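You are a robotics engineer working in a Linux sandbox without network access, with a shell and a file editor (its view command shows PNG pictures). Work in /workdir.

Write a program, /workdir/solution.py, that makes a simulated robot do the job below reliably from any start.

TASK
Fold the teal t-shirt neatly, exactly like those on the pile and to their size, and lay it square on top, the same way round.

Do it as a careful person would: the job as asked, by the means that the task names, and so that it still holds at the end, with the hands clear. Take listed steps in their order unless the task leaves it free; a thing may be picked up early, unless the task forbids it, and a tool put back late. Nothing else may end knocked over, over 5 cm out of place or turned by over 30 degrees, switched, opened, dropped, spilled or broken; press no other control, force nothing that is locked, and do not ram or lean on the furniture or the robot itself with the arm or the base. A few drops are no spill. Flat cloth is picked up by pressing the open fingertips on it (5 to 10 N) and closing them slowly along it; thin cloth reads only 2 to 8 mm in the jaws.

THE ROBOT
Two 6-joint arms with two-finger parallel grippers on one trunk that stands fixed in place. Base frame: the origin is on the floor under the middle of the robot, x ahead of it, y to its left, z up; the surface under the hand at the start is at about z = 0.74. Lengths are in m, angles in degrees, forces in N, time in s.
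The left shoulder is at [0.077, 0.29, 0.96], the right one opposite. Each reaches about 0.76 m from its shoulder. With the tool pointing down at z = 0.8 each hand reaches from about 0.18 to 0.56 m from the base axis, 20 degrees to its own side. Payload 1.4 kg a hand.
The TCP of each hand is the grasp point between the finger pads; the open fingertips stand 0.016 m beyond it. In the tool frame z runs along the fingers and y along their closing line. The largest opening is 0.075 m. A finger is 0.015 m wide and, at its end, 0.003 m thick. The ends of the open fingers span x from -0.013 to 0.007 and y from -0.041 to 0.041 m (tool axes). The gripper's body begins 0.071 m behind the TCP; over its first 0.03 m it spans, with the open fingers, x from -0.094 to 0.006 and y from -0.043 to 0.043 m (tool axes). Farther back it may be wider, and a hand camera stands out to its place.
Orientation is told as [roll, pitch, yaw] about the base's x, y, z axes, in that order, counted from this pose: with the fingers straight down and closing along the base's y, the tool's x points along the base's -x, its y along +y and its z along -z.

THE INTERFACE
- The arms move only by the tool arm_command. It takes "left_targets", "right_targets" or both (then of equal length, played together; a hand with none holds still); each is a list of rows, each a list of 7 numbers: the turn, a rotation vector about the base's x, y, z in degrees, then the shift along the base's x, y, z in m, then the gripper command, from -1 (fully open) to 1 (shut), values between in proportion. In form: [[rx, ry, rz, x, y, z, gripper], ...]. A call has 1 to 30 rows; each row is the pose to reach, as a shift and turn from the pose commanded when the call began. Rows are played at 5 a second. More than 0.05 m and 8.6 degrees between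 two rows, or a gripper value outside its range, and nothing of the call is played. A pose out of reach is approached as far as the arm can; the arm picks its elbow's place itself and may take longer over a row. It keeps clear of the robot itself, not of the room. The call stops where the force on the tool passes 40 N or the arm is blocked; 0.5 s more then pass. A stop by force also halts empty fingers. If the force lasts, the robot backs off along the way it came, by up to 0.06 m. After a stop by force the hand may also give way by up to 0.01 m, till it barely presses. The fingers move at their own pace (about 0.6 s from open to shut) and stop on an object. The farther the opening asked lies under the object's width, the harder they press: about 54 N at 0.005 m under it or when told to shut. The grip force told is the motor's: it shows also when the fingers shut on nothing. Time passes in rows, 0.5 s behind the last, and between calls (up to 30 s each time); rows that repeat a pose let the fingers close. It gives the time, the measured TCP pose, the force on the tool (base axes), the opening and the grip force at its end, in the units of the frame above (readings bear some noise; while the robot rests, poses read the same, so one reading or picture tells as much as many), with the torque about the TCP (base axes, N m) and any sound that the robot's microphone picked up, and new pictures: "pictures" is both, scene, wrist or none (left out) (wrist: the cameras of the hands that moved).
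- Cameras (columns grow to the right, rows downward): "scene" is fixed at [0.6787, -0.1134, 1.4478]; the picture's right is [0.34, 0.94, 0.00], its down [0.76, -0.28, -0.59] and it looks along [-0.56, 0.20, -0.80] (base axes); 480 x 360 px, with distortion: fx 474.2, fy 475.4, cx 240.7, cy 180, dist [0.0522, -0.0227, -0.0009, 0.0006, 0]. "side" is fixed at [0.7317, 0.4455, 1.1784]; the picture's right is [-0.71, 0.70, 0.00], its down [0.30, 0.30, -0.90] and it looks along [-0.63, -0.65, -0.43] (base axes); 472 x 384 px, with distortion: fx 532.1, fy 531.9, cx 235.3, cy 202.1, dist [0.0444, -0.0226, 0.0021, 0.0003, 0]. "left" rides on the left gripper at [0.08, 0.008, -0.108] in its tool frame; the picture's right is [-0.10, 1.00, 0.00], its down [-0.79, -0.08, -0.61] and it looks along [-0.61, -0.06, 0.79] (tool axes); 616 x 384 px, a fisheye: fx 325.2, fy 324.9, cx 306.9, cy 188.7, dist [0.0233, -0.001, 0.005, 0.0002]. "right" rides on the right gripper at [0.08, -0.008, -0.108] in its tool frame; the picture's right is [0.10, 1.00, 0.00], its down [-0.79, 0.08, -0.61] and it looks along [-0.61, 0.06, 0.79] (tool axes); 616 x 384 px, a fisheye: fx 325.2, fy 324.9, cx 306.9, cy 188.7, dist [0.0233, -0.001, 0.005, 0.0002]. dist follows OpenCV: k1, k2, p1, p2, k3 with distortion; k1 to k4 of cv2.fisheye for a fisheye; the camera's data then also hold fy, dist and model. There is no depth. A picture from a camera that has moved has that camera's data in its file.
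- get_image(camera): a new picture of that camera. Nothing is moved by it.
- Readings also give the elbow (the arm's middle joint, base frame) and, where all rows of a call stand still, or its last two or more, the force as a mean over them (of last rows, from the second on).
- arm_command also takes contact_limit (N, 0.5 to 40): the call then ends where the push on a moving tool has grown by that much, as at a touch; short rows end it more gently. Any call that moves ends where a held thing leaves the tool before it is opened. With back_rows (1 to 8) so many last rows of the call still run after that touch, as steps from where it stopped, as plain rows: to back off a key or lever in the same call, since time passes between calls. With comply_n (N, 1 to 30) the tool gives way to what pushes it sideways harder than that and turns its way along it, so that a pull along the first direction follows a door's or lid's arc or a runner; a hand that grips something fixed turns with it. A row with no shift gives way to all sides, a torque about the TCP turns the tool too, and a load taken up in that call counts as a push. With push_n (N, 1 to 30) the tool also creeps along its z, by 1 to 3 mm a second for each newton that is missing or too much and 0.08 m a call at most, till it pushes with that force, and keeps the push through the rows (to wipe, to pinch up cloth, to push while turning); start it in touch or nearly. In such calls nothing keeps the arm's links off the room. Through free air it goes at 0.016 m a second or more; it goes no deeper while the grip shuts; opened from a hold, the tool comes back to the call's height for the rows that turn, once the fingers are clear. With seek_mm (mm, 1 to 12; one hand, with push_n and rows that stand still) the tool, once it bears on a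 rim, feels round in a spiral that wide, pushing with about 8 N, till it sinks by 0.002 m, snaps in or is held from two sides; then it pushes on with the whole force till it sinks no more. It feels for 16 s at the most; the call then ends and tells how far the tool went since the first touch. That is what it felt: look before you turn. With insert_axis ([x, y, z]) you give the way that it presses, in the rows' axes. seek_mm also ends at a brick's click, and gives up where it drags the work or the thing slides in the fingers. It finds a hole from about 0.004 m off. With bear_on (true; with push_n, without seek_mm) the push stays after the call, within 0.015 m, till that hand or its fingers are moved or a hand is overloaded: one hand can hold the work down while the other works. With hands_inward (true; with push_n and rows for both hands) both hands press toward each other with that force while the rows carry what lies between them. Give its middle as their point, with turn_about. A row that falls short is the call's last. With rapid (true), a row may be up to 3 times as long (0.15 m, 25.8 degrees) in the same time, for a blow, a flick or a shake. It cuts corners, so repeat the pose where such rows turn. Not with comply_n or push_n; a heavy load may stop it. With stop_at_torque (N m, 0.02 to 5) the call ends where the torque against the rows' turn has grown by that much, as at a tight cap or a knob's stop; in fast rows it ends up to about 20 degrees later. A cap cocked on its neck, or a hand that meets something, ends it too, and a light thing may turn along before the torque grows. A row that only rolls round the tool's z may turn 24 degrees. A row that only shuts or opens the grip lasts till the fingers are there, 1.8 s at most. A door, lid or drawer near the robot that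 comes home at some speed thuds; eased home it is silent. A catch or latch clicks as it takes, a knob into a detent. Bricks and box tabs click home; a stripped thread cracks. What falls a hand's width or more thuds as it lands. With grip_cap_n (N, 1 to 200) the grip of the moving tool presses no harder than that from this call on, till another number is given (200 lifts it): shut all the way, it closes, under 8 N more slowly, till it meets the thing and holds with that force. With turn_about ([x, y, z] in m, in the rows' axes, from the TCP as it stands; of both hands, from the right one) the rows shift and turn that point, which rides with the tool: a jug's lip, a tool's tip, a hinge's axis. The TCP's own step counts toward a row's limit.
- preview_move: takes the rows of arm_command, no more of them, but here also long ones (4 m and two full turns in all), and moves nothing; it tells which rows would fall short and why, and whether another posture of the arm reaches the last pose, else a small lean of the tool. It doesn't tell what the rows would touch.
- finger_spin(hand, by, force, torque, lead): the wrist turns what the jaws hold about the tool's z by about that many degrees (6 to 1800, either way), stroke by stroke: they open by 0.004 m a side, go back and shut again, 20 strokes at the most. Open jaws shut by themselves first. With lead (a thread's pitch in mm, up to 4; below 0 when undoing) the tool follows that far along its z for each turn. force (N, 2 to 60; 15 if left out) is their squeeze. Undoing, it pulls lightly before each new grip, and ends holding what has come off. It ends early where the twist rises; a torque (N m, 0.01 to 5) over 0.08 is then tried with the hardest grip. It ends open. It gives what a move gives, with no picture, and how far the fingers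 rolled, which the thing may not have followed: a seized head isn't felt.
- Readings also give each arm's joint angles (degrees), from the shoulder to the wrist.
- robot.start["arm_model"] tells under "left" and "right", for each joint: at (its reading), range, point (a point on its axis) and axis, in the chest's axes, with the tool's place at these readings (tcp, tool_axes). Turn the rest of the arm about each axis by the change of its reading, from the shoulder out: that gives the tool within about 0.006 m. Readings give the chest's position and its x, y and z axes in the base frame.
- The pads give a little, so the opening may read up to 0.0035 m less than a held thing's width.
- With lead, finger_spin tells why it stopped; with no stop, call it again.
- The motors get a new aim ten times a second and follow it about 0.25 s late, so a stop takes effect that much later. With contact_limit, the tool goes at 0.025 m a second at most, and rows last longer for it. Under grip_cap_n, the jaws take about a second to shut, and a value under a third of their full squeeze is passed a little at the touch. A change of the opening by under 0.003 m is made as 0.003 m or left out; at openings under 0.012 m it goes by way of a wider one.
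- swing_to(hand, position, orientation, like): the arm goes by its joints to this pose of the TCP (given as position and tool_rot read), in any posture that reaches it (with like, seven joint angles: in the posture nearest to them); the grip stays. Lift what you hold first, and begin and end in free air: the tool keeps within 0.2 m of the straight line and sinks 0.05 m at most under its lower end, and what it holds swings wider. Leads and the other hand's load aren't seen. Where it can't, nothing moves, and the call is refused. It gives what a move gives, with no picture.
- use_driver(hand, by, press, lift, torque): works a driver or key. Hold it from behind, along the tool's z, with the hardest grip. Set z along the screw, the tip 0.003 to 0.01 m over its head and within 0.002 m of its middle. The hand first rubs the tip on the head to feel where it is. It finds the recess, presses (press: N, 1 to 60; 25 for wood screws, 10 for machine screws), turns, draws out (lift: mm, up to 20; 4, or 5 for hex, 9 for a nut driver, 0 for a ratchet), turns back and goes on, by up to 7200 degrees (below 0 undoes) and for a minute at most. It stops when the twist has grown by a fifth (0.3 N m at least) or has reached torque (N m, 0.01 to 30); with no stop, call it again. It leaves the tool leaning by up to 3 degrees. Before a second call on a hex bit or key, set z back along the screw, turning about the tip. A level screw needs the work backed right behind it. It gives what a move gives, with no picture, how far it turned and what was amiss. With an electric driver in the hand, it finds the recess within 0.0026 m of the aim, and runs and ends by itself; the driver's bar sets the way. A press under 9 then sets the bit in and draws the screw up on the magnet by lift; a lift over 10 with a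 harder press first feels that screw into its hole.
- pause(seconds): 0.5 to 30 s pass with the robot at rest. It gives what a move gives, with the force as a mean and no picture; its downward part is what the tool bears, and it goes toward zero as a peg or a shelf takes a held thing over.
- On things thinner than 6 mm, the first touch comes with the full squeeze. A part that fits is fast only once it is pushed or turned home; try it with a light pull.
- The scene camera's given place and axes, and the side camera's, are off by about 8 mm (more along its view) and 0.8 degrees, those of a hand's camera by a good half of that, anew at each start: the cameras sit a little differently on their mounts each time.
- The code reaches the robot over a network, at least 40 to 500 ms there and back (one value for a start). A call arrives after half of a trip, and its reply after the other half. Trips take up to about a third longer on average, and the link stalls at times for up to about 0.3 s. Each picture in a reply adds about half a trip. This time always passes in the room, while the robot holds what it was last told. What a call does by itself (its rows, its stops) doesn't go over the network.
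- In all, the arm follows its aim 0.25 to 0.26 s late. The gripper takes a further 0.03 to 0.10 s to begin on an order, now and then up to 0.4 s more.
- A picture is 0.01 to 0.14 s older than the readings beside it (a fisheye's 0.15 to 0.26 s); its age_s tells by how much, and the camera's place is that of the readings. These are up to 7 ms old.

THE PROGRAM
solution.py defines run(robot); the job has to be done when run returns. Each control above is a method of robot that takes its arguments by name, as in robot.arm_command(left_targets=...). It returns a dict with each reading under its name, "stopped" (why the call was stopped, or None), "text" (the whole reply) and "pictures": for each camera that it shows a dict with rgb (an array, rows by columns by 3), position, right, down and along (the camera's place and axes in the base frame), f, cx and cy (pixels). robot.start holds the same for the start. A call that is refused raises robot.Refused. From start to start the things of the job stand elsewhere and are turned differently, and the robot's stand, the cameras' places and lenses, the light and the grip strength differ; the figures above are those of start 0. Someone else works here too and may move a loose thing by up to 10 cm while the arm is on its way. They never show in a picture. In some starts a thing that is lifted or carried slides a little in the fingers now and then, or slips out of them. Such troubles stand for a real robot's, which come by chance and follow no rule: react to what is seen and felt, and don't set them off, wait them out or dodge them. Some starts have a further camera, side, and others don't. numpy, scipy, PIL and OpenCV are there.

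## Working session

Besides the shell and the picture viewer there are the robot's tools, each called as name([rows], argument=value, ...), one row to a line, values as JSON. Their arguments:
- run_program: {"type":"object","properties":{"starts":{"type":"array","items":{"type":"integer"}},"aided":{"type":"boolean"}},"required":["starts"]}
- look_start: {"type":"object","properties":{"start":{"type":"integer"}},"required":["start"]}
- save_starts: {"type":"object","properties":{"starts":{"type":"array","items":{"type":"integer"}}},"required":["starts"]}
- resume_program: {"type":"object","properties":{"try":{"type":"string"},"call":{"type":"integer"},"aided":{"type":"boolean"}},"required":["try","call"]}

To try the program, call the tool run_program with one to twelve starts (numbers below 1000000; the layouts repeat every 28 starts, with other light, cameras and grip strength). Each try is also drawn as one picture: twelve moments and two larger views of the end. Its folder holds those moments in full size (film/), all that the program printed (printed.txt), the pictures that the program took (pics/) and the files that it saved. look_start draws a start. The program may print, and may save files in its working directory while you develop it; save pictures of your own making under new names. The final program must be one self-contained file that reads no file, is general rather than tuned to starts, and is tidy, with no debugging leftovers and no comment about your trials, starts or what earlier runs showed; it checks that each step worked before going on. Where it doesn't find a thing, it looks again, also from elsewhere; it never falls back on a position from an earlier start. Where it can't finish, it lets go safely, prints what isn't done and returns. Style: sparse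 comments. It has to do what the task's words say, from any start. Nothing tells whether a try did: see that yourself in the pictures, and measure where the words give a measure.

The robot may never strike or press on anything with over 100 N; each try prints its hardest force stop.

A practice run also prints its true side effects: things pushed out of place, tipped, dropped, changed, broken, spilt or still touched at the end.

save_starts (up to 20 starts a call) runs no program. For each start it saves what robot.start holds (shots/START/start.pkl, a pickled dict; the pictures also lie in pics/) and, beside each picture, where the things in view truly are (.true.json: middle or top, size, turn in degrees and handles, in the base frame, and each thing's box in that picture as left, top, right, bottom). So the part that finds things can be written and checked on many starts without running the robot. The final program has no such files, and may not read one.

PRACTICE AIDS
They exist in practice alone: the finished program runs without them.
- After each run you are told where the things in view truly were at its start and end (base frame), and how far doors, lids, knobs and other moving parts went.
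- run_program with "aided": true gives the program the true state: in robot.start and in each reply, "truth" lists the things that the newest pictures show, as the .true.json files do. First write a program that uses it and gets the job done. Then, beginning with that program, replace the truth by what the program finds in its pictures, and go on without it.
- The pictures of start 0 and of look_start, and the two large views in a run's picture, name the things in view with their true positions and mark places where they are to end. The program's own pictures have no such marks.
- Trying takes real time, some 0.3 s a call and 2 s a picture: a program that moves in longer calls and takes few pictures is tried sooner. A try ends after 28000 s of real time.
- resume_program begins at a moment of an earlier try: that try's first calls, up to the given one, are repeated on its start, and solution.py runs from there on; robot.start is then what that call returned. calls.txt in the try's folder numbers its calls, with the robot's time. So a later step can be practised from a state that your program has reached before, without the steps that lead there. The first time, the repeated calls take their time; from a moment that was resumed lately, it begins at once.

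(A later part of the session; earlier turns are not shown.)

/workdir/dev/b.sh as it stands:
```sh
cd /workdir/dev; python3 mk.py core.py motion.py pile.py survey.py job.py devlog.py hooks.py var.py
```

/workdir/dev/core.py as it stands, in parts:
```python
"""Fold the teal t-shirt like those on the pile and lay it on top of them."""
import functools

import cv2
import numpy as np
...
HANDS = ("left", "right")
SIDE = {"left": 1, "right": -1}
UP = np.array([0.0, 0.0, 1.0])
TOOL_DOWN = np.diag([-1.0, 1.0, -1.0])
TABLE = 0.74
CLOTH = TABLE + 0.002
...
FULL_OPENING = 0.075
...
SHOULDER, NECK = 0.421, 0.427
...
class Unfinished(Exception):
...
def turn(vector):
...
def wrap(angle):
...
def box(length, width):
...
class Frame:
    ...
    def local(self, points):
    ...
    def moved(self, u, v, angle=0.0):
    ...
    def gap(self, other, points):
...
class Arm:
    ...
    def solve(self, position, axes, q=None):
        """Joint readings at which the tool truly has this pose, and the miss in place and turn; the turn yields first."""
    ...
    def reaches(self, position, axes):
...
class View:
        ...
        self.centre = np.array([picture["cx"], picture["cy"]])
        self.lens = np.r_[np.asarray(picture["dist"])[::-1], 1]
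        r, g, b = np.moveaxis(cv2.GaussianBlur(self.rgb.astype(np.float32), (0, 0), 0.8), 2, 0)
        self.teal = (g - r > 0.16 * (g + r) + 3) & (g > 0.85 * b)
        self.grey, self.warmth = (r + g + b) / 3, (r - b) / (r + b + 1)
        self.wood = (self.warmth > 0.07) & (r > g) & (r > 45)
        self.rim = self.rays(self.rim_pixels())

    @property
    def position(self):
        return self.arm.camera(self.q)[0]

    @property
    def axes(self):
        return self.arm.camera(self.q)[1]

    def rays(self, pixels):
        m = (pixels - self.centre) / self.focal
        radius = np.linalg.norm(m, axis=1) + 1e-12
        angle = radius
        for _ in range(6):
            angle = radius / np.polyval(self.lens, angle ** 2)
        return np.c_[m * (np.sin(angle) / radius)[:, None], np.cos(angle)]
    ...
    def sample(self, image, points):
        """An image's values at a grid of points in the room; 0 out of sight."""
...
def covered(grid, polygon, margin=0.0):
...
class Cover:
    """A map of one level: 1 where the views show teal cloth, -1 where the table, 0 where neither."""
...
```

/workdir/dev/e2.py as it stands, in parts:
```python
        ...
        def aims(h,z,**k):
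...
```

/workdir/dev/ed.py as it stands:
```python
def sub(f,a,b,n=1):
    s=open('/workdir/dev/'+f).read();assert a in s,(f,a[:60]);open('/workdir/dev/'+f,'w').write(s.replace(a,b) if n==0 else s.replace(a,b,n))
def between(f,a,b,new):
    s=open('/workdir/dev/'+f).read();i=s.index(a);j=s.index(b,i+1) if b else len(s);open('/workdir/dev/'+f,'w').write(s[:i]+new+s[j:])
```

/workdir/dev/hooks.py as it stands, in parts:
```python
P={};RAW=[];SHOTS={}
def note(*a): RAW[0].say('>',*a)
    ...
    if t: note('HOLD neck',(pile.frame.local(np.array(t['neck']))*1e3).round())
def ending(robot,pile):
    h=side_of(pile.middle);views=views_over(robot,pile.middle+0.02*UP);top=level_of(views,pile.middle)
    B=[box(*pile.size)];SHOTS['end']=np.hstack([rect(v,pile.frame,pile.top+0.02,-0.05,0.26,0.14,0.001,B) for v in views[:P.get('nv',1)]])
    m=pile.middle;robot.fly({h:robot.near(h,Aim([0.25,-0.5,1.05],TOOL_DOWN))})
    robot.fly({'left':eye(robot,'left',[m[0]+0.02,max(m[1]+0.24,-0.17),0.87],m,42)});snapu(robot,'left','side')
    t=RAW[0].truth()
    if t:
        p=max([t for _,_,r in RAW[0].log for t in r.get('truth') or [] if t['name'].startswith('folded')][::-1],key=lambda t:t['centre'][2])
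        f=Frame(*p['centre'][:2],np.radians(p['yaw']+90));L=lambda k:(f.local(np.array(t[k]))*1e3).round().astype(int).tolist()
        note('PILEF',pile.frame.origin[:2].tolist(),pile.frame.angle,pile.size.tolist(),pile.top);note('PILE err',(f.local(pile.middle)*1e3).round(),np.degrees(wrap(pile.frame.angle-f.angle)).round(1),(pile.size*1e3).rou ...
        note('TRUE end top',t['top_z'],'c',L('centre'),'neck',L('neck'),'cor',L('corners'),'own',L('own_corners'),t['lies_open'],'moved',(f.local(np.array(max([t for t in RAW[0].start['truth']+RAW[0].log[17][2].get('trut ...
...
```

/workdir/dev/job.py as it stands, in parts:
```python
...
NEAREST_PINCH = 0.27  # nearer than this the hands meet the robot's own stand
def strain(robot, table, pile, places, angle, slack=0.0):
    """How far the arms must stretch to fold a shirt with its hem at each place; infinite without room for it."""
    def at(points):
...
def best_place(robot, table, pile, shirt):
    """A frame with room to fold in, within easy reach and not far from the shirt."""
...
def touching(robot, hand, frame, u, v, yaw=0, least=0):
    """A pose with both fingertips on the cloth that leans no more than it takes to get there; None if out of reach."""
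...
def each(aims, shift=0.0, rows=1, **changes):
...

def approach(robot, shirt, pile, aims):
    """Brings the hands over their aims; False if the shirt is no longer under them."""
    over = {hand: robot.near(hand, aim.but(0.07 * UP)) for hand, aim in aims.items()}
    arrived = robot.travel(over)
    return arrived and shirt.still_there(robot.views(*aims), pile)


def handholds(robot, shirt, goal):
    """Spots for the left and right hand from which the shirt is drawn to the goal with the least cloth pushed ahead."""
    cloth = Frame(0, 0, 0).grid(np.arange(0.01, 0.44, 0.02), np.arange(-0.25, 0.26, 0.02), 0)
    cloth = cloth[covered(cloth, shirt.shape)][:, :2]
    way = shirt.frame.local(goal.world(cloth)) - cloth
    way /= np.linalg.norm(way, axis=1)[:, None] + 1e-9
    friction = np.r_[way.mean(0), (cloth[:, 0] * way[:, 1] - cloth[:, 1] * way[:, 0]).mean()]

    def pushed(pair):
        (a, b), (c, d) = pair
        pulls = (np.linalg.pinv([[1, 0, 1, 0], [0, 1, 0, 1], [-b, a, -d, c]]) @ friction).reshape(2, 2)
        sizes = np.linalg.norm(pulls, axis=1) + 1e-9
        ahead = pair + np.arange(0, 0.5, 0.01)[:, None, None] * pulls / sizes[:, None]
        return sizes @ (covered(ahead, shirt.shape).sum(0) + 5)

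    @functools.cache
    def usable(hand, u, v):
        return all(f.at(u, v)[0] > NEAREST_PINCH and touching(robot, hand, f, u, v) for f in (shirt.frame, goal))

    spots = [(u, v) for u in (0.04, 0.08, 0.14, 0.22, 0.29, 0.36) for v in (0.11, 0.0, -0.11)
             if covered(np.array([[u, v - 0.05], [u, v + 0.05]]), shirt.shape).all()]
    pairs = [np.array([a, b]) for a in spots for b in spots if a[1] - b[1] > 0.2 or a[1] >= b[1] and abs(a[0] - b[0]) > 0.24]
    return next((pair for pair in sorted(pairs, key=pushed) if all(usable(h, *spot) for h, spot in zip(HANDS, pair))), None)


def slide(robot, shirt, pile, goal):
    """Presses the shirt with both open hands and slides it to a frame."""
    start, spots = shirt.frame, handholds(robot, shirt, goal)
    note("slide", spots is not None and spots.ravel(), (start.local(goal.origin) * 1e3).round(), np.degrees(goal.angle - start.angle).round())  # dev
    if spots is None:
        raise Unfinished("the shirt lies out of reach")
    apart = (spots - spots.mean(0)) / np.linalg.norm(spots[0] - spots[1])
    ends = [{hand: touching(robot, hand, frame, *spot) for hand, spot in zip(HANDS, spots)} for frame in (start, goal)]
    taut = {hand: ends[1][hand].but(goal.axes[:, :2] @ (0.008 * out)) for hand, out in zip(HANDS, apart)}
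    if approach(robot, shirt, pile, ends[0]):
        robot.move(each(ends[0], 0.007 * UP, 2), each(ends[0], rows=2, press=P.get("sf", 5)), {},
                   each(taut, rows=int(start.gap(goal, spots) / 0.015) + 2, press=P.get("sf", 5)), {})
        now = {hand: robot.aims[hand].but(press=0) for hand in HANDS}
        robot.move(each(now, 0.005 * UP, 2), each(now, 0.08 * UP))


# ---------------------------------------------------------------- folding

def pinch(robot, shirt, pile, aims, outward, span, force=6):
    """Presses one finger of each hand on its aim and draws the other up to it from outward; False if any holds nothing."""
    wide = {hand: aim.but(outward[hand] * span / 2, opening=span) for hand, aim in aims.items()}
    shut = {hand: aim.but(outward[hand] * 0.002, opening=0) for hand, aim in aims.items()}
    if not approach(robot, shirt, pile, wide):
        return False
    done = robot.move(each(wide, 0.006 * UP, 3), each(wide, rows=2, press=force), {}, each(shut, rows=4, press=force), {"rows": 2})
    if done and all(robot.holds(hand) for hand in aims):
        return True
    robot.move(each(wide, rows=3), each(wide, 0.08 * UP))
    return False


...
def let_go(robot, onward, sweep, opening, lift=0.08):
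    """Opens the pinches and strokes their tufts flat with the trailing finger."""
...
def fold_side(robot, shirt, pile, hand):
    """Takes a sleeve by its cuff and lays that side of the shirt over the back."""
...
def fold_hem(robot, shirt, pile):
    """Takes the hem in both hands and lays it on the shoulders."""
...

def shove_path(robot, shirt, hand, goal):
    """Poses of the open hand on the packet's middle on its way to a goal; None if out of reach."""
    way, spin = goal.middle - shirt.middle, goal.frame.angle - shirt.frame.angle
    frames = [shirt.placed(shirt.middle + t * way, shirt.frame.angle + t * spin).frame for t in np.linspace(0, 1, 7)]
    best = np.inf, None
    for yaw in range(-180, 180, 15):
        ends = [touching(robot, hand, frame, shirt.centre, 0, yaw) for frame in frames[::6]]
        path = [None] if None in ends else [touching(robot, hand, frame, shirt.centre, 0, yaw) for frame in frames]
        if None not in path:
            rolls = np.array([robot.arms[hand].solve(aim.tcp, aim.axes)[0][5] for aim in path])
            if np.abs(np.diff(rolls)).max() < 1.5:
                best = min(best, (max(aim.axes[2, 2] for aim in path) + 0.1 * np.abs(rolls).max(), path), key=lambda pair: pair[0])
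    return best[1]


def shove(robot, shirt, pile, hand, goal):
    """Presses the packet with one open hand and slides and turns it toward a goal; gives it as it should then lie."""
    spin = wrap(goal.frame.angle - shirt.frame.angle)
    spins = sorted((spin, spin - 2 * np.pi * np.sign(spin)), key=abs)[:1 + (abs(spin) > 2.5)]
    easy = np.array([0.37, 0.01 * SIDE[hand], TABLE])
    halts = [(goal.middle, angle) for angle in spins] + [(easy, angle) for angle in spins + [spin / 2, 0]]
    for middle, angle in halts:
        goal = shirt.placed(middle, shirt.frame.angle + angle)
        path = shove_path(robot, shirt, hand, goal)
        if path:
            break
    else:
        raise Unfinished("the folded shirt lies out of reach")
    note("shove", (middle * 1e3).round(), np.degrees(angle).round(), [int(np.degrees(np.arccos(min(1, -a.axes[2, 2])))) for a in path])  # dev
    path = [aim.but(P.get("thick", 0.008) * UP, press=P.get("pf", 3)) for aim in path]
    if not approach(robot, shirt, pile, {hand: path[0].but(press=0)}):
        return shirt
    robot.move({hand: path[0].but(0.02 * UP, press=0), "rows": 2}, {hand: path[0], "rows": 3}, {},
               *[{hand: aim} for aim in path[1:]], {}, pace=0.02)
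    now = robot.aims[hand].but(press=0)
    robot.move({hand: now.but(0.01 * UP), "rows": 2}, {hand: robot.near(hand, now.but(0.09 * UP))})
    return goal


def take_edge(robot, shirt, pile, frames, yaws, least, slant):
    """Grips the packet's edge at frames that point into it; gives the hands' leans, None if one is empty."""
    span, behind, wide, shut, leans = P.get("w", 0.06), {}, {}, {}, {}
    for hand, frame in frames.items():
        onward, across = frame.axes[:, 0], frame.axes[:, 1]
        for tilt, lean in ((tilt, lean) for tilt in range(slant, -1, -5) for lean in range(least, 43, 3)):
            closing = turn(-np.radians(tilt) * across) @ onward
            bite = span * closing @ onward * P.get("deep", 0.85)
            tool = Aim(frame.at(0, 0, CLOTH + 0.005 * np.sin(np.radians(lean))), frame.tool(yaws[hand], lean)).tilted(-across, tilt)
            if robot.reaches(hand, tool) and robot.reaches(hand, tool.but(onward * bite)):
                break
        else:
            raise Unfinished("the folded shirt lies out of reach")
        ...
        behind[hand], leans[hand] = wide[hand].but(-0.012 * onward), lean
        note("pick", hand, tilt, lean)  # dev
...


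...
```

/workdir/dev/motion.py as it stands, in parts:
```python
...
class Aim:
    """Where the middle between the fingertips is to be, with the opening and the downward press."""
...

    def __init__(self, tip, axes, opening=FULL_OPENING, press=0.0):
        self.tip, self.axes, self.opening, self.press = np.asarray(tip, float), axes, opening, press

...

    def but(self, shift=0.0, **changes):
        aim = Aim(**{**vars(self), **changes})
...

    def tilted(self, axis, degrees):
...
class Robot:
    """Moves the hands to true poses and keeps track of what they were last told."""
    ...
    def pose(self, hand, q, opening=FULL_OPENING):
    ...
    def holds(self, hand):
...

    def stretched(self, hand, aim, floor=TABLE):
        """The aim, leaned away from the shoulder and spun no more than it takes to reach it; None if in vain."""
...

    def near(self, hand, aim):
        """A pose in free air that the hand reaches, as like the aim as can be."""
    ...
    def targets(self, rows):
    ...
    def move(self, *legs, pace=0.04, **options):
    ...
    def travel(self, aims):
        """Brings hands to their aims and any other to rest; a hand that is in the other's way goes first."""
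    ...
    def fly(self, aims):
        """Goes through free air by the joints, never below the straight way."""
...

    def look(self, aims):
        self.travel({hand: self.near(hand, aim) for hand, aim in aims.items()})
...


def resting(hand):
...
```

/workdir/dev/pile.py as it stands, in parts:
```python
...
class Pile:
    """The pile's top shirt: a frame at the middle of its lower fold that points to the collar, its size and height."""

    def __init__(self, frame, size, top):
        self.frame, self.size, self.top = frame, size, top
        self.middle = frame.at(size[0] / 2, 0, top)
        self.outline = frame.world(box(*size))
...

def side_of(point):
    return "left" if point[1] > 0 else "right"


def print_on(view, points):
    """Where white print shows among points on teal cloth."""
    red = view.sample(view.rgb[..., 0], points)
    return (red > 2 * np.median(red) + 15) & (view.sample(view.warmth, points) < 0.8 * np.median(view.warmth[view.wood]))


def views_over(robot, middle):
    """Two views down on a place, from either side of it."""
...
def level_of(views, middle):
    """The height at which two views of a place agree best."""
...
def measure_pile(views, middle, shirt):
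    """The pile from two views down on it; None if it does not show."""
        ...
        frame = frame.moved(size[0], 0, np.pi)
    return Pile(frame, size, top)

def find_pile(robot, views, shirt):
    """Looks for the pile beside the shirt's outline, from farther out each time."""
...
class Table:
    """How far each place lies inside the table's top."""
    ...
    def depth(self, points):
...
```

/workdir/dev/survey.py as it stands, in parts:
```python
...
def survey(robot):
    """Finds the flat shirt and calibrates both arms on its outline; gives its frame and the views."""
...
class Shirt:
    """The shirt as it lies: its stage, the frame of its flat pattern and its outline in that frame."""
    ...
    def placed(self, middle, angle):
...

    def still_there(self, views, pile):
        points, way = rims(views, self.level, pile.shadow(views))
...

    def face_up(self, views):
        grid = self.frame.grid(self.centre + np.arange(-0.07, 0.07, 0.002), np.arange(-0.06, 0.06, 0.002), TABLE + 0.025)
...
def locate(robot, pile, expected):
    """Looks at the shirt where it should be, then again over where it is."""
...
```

```bash
cd /workdir/dev; cp job.py old/job_035.py; python3 - <<'E'
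from ed import *
# ---- motion: stand model, preview
sub('motion.py','''    def __init__(self, tip, axes, opening=FULL_OPENING, press=0.0):''','''    WRIST = np.array([[0, 0, -back, .045] for back in (.05, .08, .12, .16, .2)])
    STAND = np.array([0.17, 0.86])  # x and z of the front edge of the robot's own stand

    def __init__(self, tip, axes, opening=FULL_OPENING, press=0.0):''')
sub('motion.py','''    def but(self''','''    @property
    def clears_stand(self):
        balls = np.vstack([self.BULGES, self.WRIST])
        beyond = np.maximum((self.tip + balls[:, :3] @ self.axes.T)[:, ::2] - self.STAND, 0)
        return (np.linalg.norm(beyond, axis=1) > balls[:, 3]).all()

    def but(self''')
sub('motion.py','''    def stretched(self''','''    def collides(self, *legs):
        rows = [{hand: (self.arms[hand].solve(aim.tcp, aim.axes)[0], aim) for hand, aim in leg.items()} for leg in legs]
        return "would meet" in self.robot.preview_move(**self.targets(rows))["text"]

    def stretched(self''')
# ---- slide
between('job.py','    @functools.cache','def slide','''    @functools.cache
    def poses(hand, u, v):
        return [f.at(u, v)[0] > NEAREST_PINCH and touching(robot, hand, f, u, v) for f in (shirt.frame, goal)]

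    spots = [(u, v) for u in (0.04, 0.08, 0.14, 0.22, 0.29, 0.36) for v in (0.11, 0.0, -0.11)
             if covered(np.array([[u, v - 0.05], [u, v + 0.05]]), shirt.shape).all()]
    pairs = [np.array([a, b]) for a in spots for b in spots if a[1] - b[1] > 0.2 or a[1] >= b[1] and abs(a[0] - b[0]) > 0.24]
    for pair in sorted(pairs, key=pushed):
        start, end = (dict(zip(HANDS, aims)) for aims in zip(*(poses(hand, *spot) for hand, spot in zip(HANDS, pair))))
        if all([*start.values(), *end.values()]) and not robot.collides(hovering(robot, start), start, end):
            return pair, start, end
    raise Unfinished("the shirt lies out of reach")


''')
between('job.py','def slide','# ---------------------------------------------------------------- folding','''def slide(robot, shirt, pile, goal):
    """Presses the shirt with both open hands and slides it to a frame."""
    spots, start, end = handholds(robot, shirt, goal)
    note("slide", spots.ravel(), (shirt.frame.local(goal.origin) * 1e3).round(), np.degrees(goal.angle - shirt.frame.angle).round())  # dev
    apart = (spots - spots.mean(0)) / np.linalg.norm(spots[0] - spots[1])
    taut = {hand: end[hand].but(goal.axes[:, :2] @ (0.008 * out)) for hand, out in zip(HANDS, apart)}
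    if approach(robot, shirt, start):
        robot.move(each(start, 0.007 * UP, 2), each(start, rows=2, press=5), {},
                   each(taut, rows=int(shirt.frame.gap(goal, spots) / 0.015) + 2, press=5), {})
        now = {hand: robot.aims[hand].but(press=0) for hand in HANDS}
        robot.move(each(now, 0.005 * UP, 2), each(now, 0.08 * UP))


''')
between('job.py','def approach','def handholds','''def hovering(robot, aims):
    return {hand: robot.near(hand, aim.but(0.07 * UP)) for hand, aim in aims.items()}


def approach(robot, shirt, aims):
    """Brings the hands over their aims; False if the shirt is no longer under them."""
    return robot.travel(hovering(robot, aims)) and shirt.still_there(robot.views(*aims))


''')
s=open('job.py').read()
s=s.replace('approach(robot, shirt, pile, ','approach(robot, shirt, ').replace('slide(robot, shirt, pile, goal)','slide(robot, shirt, goal)')
s=s.replace('pinch(robot, shirt, pile, ','pinch(robot, shirt, ').replace('shove(robot, shirt, pile, ','shove(robot, shirt, ').replace('take_edge(robot, shirt, pile, ','take_edge(robot, shirt, ')
open('job.py','w').write(s)
between('survey.py','    def still_there','    def face_up','''    def still_there(self, views):
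        """False if bare table shows where the shirt should lie."""
        cover = Cover(views, CLOTH)
        bare = (cover.cloth[covered(cover.grid, self.outline, -0.015)] < -0.5).sum() * cover.STEP ** 2
        note("still", round(bare * 1e4, 1))  # dev
        return bare < 0.001

''')
between('job.py','def take_edge',None,'''def take_edge(robot, shirt, frames, yaws, span, least, slant):
    """Grips the packet's edge at frames that point into it; False if a hand holds nothing."""
    behind, wide, shut = {}, {}, {}
    for hand, frame in frames.items():
        onward, across = frame.axes[:, 0], frame.axes[:, 1]
        for tilt, lean in itertools.product(range(slant, -1, -5), range(least, 43, 3)):
            closing = turn(-np.radians(tilt) * across) @ onward
            bite = 0.85 * span * closing @ onward
            tool = Aim(frame.at(0, 0, CLOTH + 0.005 * np.sin(np.radians(lean))), frame.tool(yaws[hand], lean)).tilted(-across, tilt)
            if robot.reaches(hand, tool) and robot.reaches(hand, tool.but(onward * bite)):
                break
        else:
            raise Unfinished("the folded shirt lies out of reach")
        wide[hand], shut[hand] = tool.but(closing * span / 2 - 0.003 * onward, opening=span), tool.but(onward * bite, opening=0)
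        behind[hand] = wide[hand].but(-0.012 * onward)
        note("pick", hand, tilt, lean)  # dev
    if not approach(robot, shirt, behind):
        return False
    done = robot.move(each(behind, 0.008 * UP, 3), each(behind, rows=2, press=3), each(wide, rows=2, press=3), {},
                      each(shut, rows=5, press=3), {"rows": 2})
    if done and all(robot.holds(hand) for hand in frames):
        return True
    robot.move(each(wide, rows=3), each(behind, 0.1 * UP))
    return False


def trailing(robot, hand, frame, yaw, lean, u, z, wanted, floor=TABLE, spare=0.0):
    """A pose over a frame's axis that the hand reaches, tilted along that axis as near to the wanted angle as can be."""
    choices = sorted(itertools.product(range(-60, 71, 5), range(-40, 41, 5), (0, 0.01, 0.02, 0.03)),
                     key=lambda c: abs(c[0] - wanted) + 2 * abs(c[1]) + 2000 * c[2])
    back = spare * (UP / 2 - frame.axes[:, 0])
    for tilt, more, rise in choices:
        aim = Aim(frame.at(u, 0, z + rise), frame.tool(yaw, lean + more), 0).tilted(-frame.axes[:, 1], tilt)
        if all(pose.clears_stand and robot.reaches(hand, pose, floor) for pose in (aim, aim.but(back))):
            return aim
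    raise Unfinished(f"the {hand} hand cannot reach {frame.at(u, 0, z).round(2)}")


def convey(robot, hands, *legs, pace=0.04):
    """Moves with the cloth in hand; where that fails it puts the cloth down and gives False."""
    if robot.move(*legs, pace=pace) and all(robot.holds(hand) for hand in hands):
        return True
    robot.release()
    return False


def turn_over(robot, shirt, goal):
    """Lifts the packet by its far, folded edge with both hands and lays it on its other face."""
    crease, inset = shirt.sizes[0], shirt.sizes[1] - P.get("cin", 0.03)
    frames = {hand: shirt.frame.moved(crease, -side * inset) for hand, side in SIDE.items()}
    ends = {hand: goal.frame.moved(crease, side * inset) for hand, side in SIDE.items()}
    legs = [{hand: trailing(robot, hand, frames[hand], 90 * side, 33, u, TABLE + z, tilt) for hand, side in SIDE.items()}
            for u, z, tilt in FLIP_LIFT]
    legs += [{hand: trailing(robot, hand, ends[hand], -90 * side, 33, u, TABLE + z, tilt, spare=0.04 * (u < 0.05))
              for hand, side in SIDE.items()} for u, z, tilt in FLIP_DRAPE]
    if not (take_edge(robot, shirt, frames, {hand: 90 * side for hand, side in SIDE.items()}, 0.06, 33, 10)
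            and convey(robot, HANDS, *legs)):
        return shirt
    robot.move(*let_go(robot, dict.fromkeys(HANDS, -goal.frame.axes[:, 0]), 0.035, 0.035))
    return goal


def carry(robot, shirt, pile, hand):
    """Lifts the packet by its folded edge and drapes it onto the pile, collar first; False if it did not get there."""
    crease, collar = shirt.sizes[0], shirt.sizes[3]
    yaw = 90 if pile.frame.local(robot.arms[hand].points[0])[1] < 0 else -90
    aside = -np.sign(yaw) * P.get("gx", 0.008)  # the fingers widen to one side of their tips
    frame, goal = shirt.frame.moved(crease, aside, collar / (NECK - crease)), pile.frame.moved(P.get("back", -0.004), aside)
    nearest = (NEAREST_TIP - goal.origin[0]) / goal.axes[0, 0]
    lift = [{hand: trailing(robot, hand, frame, yaw, 0, u, TABLE + z, tilt)} for u, z, tilt in CARRY_LIFT]
    drape, leave = ([{hand: trailing(robot, hand, goal, yaw, 0, max(u, nearest), pile.top + z, tilt, pile.top)} for u, z, tilt in way]
                    for way in (CARRY_DRAPE, CARRY_LEAVE))
    note("tilts", yaw, [(int(np.degrees(np.arcsin(a[hand].axes[:, 2] @ goal.axes[:, 0])).round()), int((a[hand].tip[2] - pile.top) * 1e3 + .5)) for a in drape + leave])  # dev
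    if not (take_edge(robot, shirt, {hand: frame}, {hand: yaw}, 0.074, 0, 15)
            and convey(robot, [hand], *lift, {"rows": 2})
            and convey(robot, [hand], drape[0], {"rows": 8}, pace=0.025)
            and convey(robot, [hand], *drape[1:], pace=0.049)):
        return False
    robot.move(*[each(leg, rows=3, opening=0.035) for leg in leave])
    return True


def check_stack(robot, pile):
    """Raises Unfinished unless the print on top lies as the pile's own did, one shirt higher."""
    views = views_over(robot, pile.middle + 0.02 * UP)
    top = level_of(views, pile.middle)
    ending(robot, pile, views)  # dev
    likeness, frame = pile.find_print(views, top)
    off = frame.gap(pile.frame, box(*pile.size))
    note("CHECK", round(likeness, 2), round(top - pile.top, 3), (pile.frame.local(frame.at(pile.size[0] / 2, 0)) * 1e3 - [pile.size[0] * 500, 0]).round(), np.degrees(frame.angle - pile.frame.angle).round(), round(off, 3))  # dev
    if top < pile.top + 0.012 or likeness < 0.45:
        raise Unfinished("the shirt does not lie smooth on top of the pile")
    if off > 0.03:
        raise Unfinished(f"the shirt lies {off * 100:.0f} cm out of line with the pile")


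def fold_and_stack(robot):
    frame, views = survey(robot)
    shirt = Shirt("flat", frame)
    pile = find_pile(robot, views, shirt.outline)
    table = Table(views, shirt.outline)
    slides, hand, side = 0, side_of(pile.middle), SIDE[side_of(pile.middle)]
    front = next((x for x in np.arange(0.24, 0.3, 0.005) if table.depth(np.array([x, 0])) > 0), 0.24)
    note("front", front)  # dev
    for _ in range(18):
        shirt = locate(robot, pile, shirt)
        note("SHIRT", shirt.stage, (shirt.middle[:2] * 1e3).round(), np.degrees(shirt.frame.angle).round(1), (np.array(shirt.sizes) * 1e3).round())  # dev
        if shirt.stage == "flat":
            least, goal = best_place(robot, table, pile, shirt)
            if slides < 3 and strain(robot, table, pile, shirt.frame.origin[None, :2], shirt.frame.angle, 0.012)[0] > least + 0.015:
                slide(robot, shirt, goal)
                shirt, slides = Shirt("flat", goal), slides + 1
            else:
                fold_side(robot, shirt, pile, "left")
        elif shirt.stage == "one side":
            fold_side(robot, shirt, pile, "right")
        elif shirt.stage == "strip":
            shirt = fold_hem(robot, shirt, pile)
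        else:
            face_down = shirt.placed([front + 0.11, 0.02 * side], side * np.radians(170))
            face_up = shirt.placed([front + 0.16, 0.02 * side], -side * np.radians(32))
            goal, play = (face_up, 0.17) if shirt.turned else (face_down, 0.35)
            if abs(wrap(shirt.frame.angle - goal.frame.angle)) > play or np.linalg.norm(goal.middle - shirt.middle) > 0.05:
                shirt = shove(robot, shirt, side_of(shirt.middle), goal)
            elif not shirt.turned:
                shirt = turn_over(robot, shirt, face_up)
            else:
                pile = (measure_pile(views_over(robot, pile.middle), pile.middle, shirt.outline)
                        or find_pile(robot, [], shirt.outline))
                if carry(robot, shirt, pile, hand):
                    return check_stack(robot, pile)
    raise Unfinished("too many steps had to be repeated")


def run(robot):
    hands = Robot(robot)
    try:
        fold_and_stack(hands)
        print("The t-shirt lies folded on the pile.")
    except (Unfinished, robot.Refused) as trouble:
        print(f"The t-shirt is not folded and stacked as asked: {trouble}")
    try:
        hands.release()
        hands.travel({hand: resting(hand) for hand in HANDS})
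    except (Unfinished, robot.Refused) as trouble:
        print(f"The hands are not back at rest: {trouble}")
''')
sub('job.py','def shove_path','''# Ways of the held edge: distance toward the collar, height and the tool's tilt.
FLIP_LIFT = ((.04, .03, 10), (.01, .13, 5))
FLIP_DRAPE = ((.24, .235, 5), (.23, .19, 10), (.19, .12, 20), (.13, .06, 20), (.07, .035, 20), (.025, .02, 15))
CARRY_LIFT = ((.04, .03, 35), (.05, .10, 60), (.07, .2, 65), (.09, .29, 65))
CARRY_DRAPE = ((.28, .24, 60), (.265, .19, 60), (.205, .11, 55), (.13, .06, 45), (.07, .035, 40), (.025, .02, 35))
CARRY_LEAVE = ((.01, .02, 35), (-.015, .02, 35), (-.005, .12, 25))
NEAREST_TIP = 0.2


def shove_path''')
sub('core.py','import functools\n','import functools\nimport itertools\n')
sub('motion.py','''    def look(self, aims):''','''    def release(self):
        """Lowers whatever the hands hold till it touches down, then opens and lifts them."""
        shut = {hand: aim.but(press=0) for hand, aim in self.aims.items() if aim.opening < 0.01}
        if any(self.holds(hand) for hand in shut):
            self.move({hand: self.near(hand, aim.but(min(TABLE + 0.04 - aim.tip[2], 0) * UP)) for hand, aim in shut.items()}, contact_limit=12)
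        low = {hand: aim.but(opening=FULL_OPENING, press=0) for hand, aim in self.aims.items() if hand in shut or aim.tip[2] < TABLE + 0.07}
        if low:
            self.move({**low, "rows": 3}, {hand: self.near(hand, aim.but(0.1 * UP)) for hand, aim in low.items()})

    def look(self, aims):''')
# ---- the pile's print
sub('pile.py','''    def __init__(self, frame, size, top):
        self.frame, self.size, self.top = frame, size, top
''','''    def __init__(self, frame, size, top, views):
        self.frame, self.size, self.top = frame, size, top
        self.ink = ink_map(views, frame, size, top, -0.005)
''')
sub('pile.py','''

def side_of''','''
    def find_print(self, views, z):
        """How like the pile's print that on a level over it is, up to 1, and the frame that it gives."""
        found = []
        for angle in np.radians(np.arange(-24, 25, 2)):
            frame = self.frame.moved(self.size[0] / 2, 0, angle).moved(-self.size[0] / 2, 0)
            scores = cv2.matchTemplate(ink_map(views, frame, self.size, z, 0.055), self.ink, cv2.TM_CCOEFF_NORMED)
            shift = np.array(np.unravel_index(scores.argmax(), scores.shape)) * 0.002 - 0.06
            found.append((scores.max(), frame.moved(*shift)))
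        return max(found, key=lambda pair: pair[0])


def side_of''')
sub('pile.py','''def views_over''','''def ink_map(views, frame, size, z, margin):
    grid = frame.grid(np.arange(-margin, size[0] + margin, 0.002), np.arange(-size[1] / 2 - margin, size[1] / 2 + margin, 0.002), z)
    return cv2.GaussianBlur(np.mean([print_on(view, grid) for view in views], 0).astype(np.float32), (0, 0), 1.5)


def views_over''')
sub('pile.py','''    red = view.sample(view.rgb[..., 0], points)
    return (red > 2 * np.median(red) + 15) &''','''    red = view.sample(view.rgb[..., 0], points)
    return (red > 2 * np.percentile(red, 30) + 15) &''') if 0 else None
sub('pile.py','return Pile(frame, size, top)','return Pile(frame, size, top, views)')
sub('hooks.py',"""def ending(robot,pile):
    h=side_of(pile.middle);views=views_over(robot,pile.middle+0.02*UP);top=level_of(views,pile.middle)""","""def ending(robot,pile,views):
    h=side_of(pile.middle)""")
sub('hooks.py',"""    m=pile.middle;robot.fly({h:robot.near(h,Aim([0.25,-0.5,1.05],TOOL_DOWN))})""","""    m=pile.middle;robot.fly({h:robot.near(h,Aim([0.3,-0.5,1.05],TOOL_DOWN))})""")
E
grep -n "def print_on" -A5 pile.py
```

```text
35:def print_on(view, points):
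36-    """Where white print shows among points on teal cloth."""
37-    red = view.sample(view.rgb[..., 0], points)
38-    return (red > 2 * np.median(red) + 15) & (view.sample(view.warmth, points) < 0.8 * np.median(view.warmth[view.wood]))
39-
40-
```

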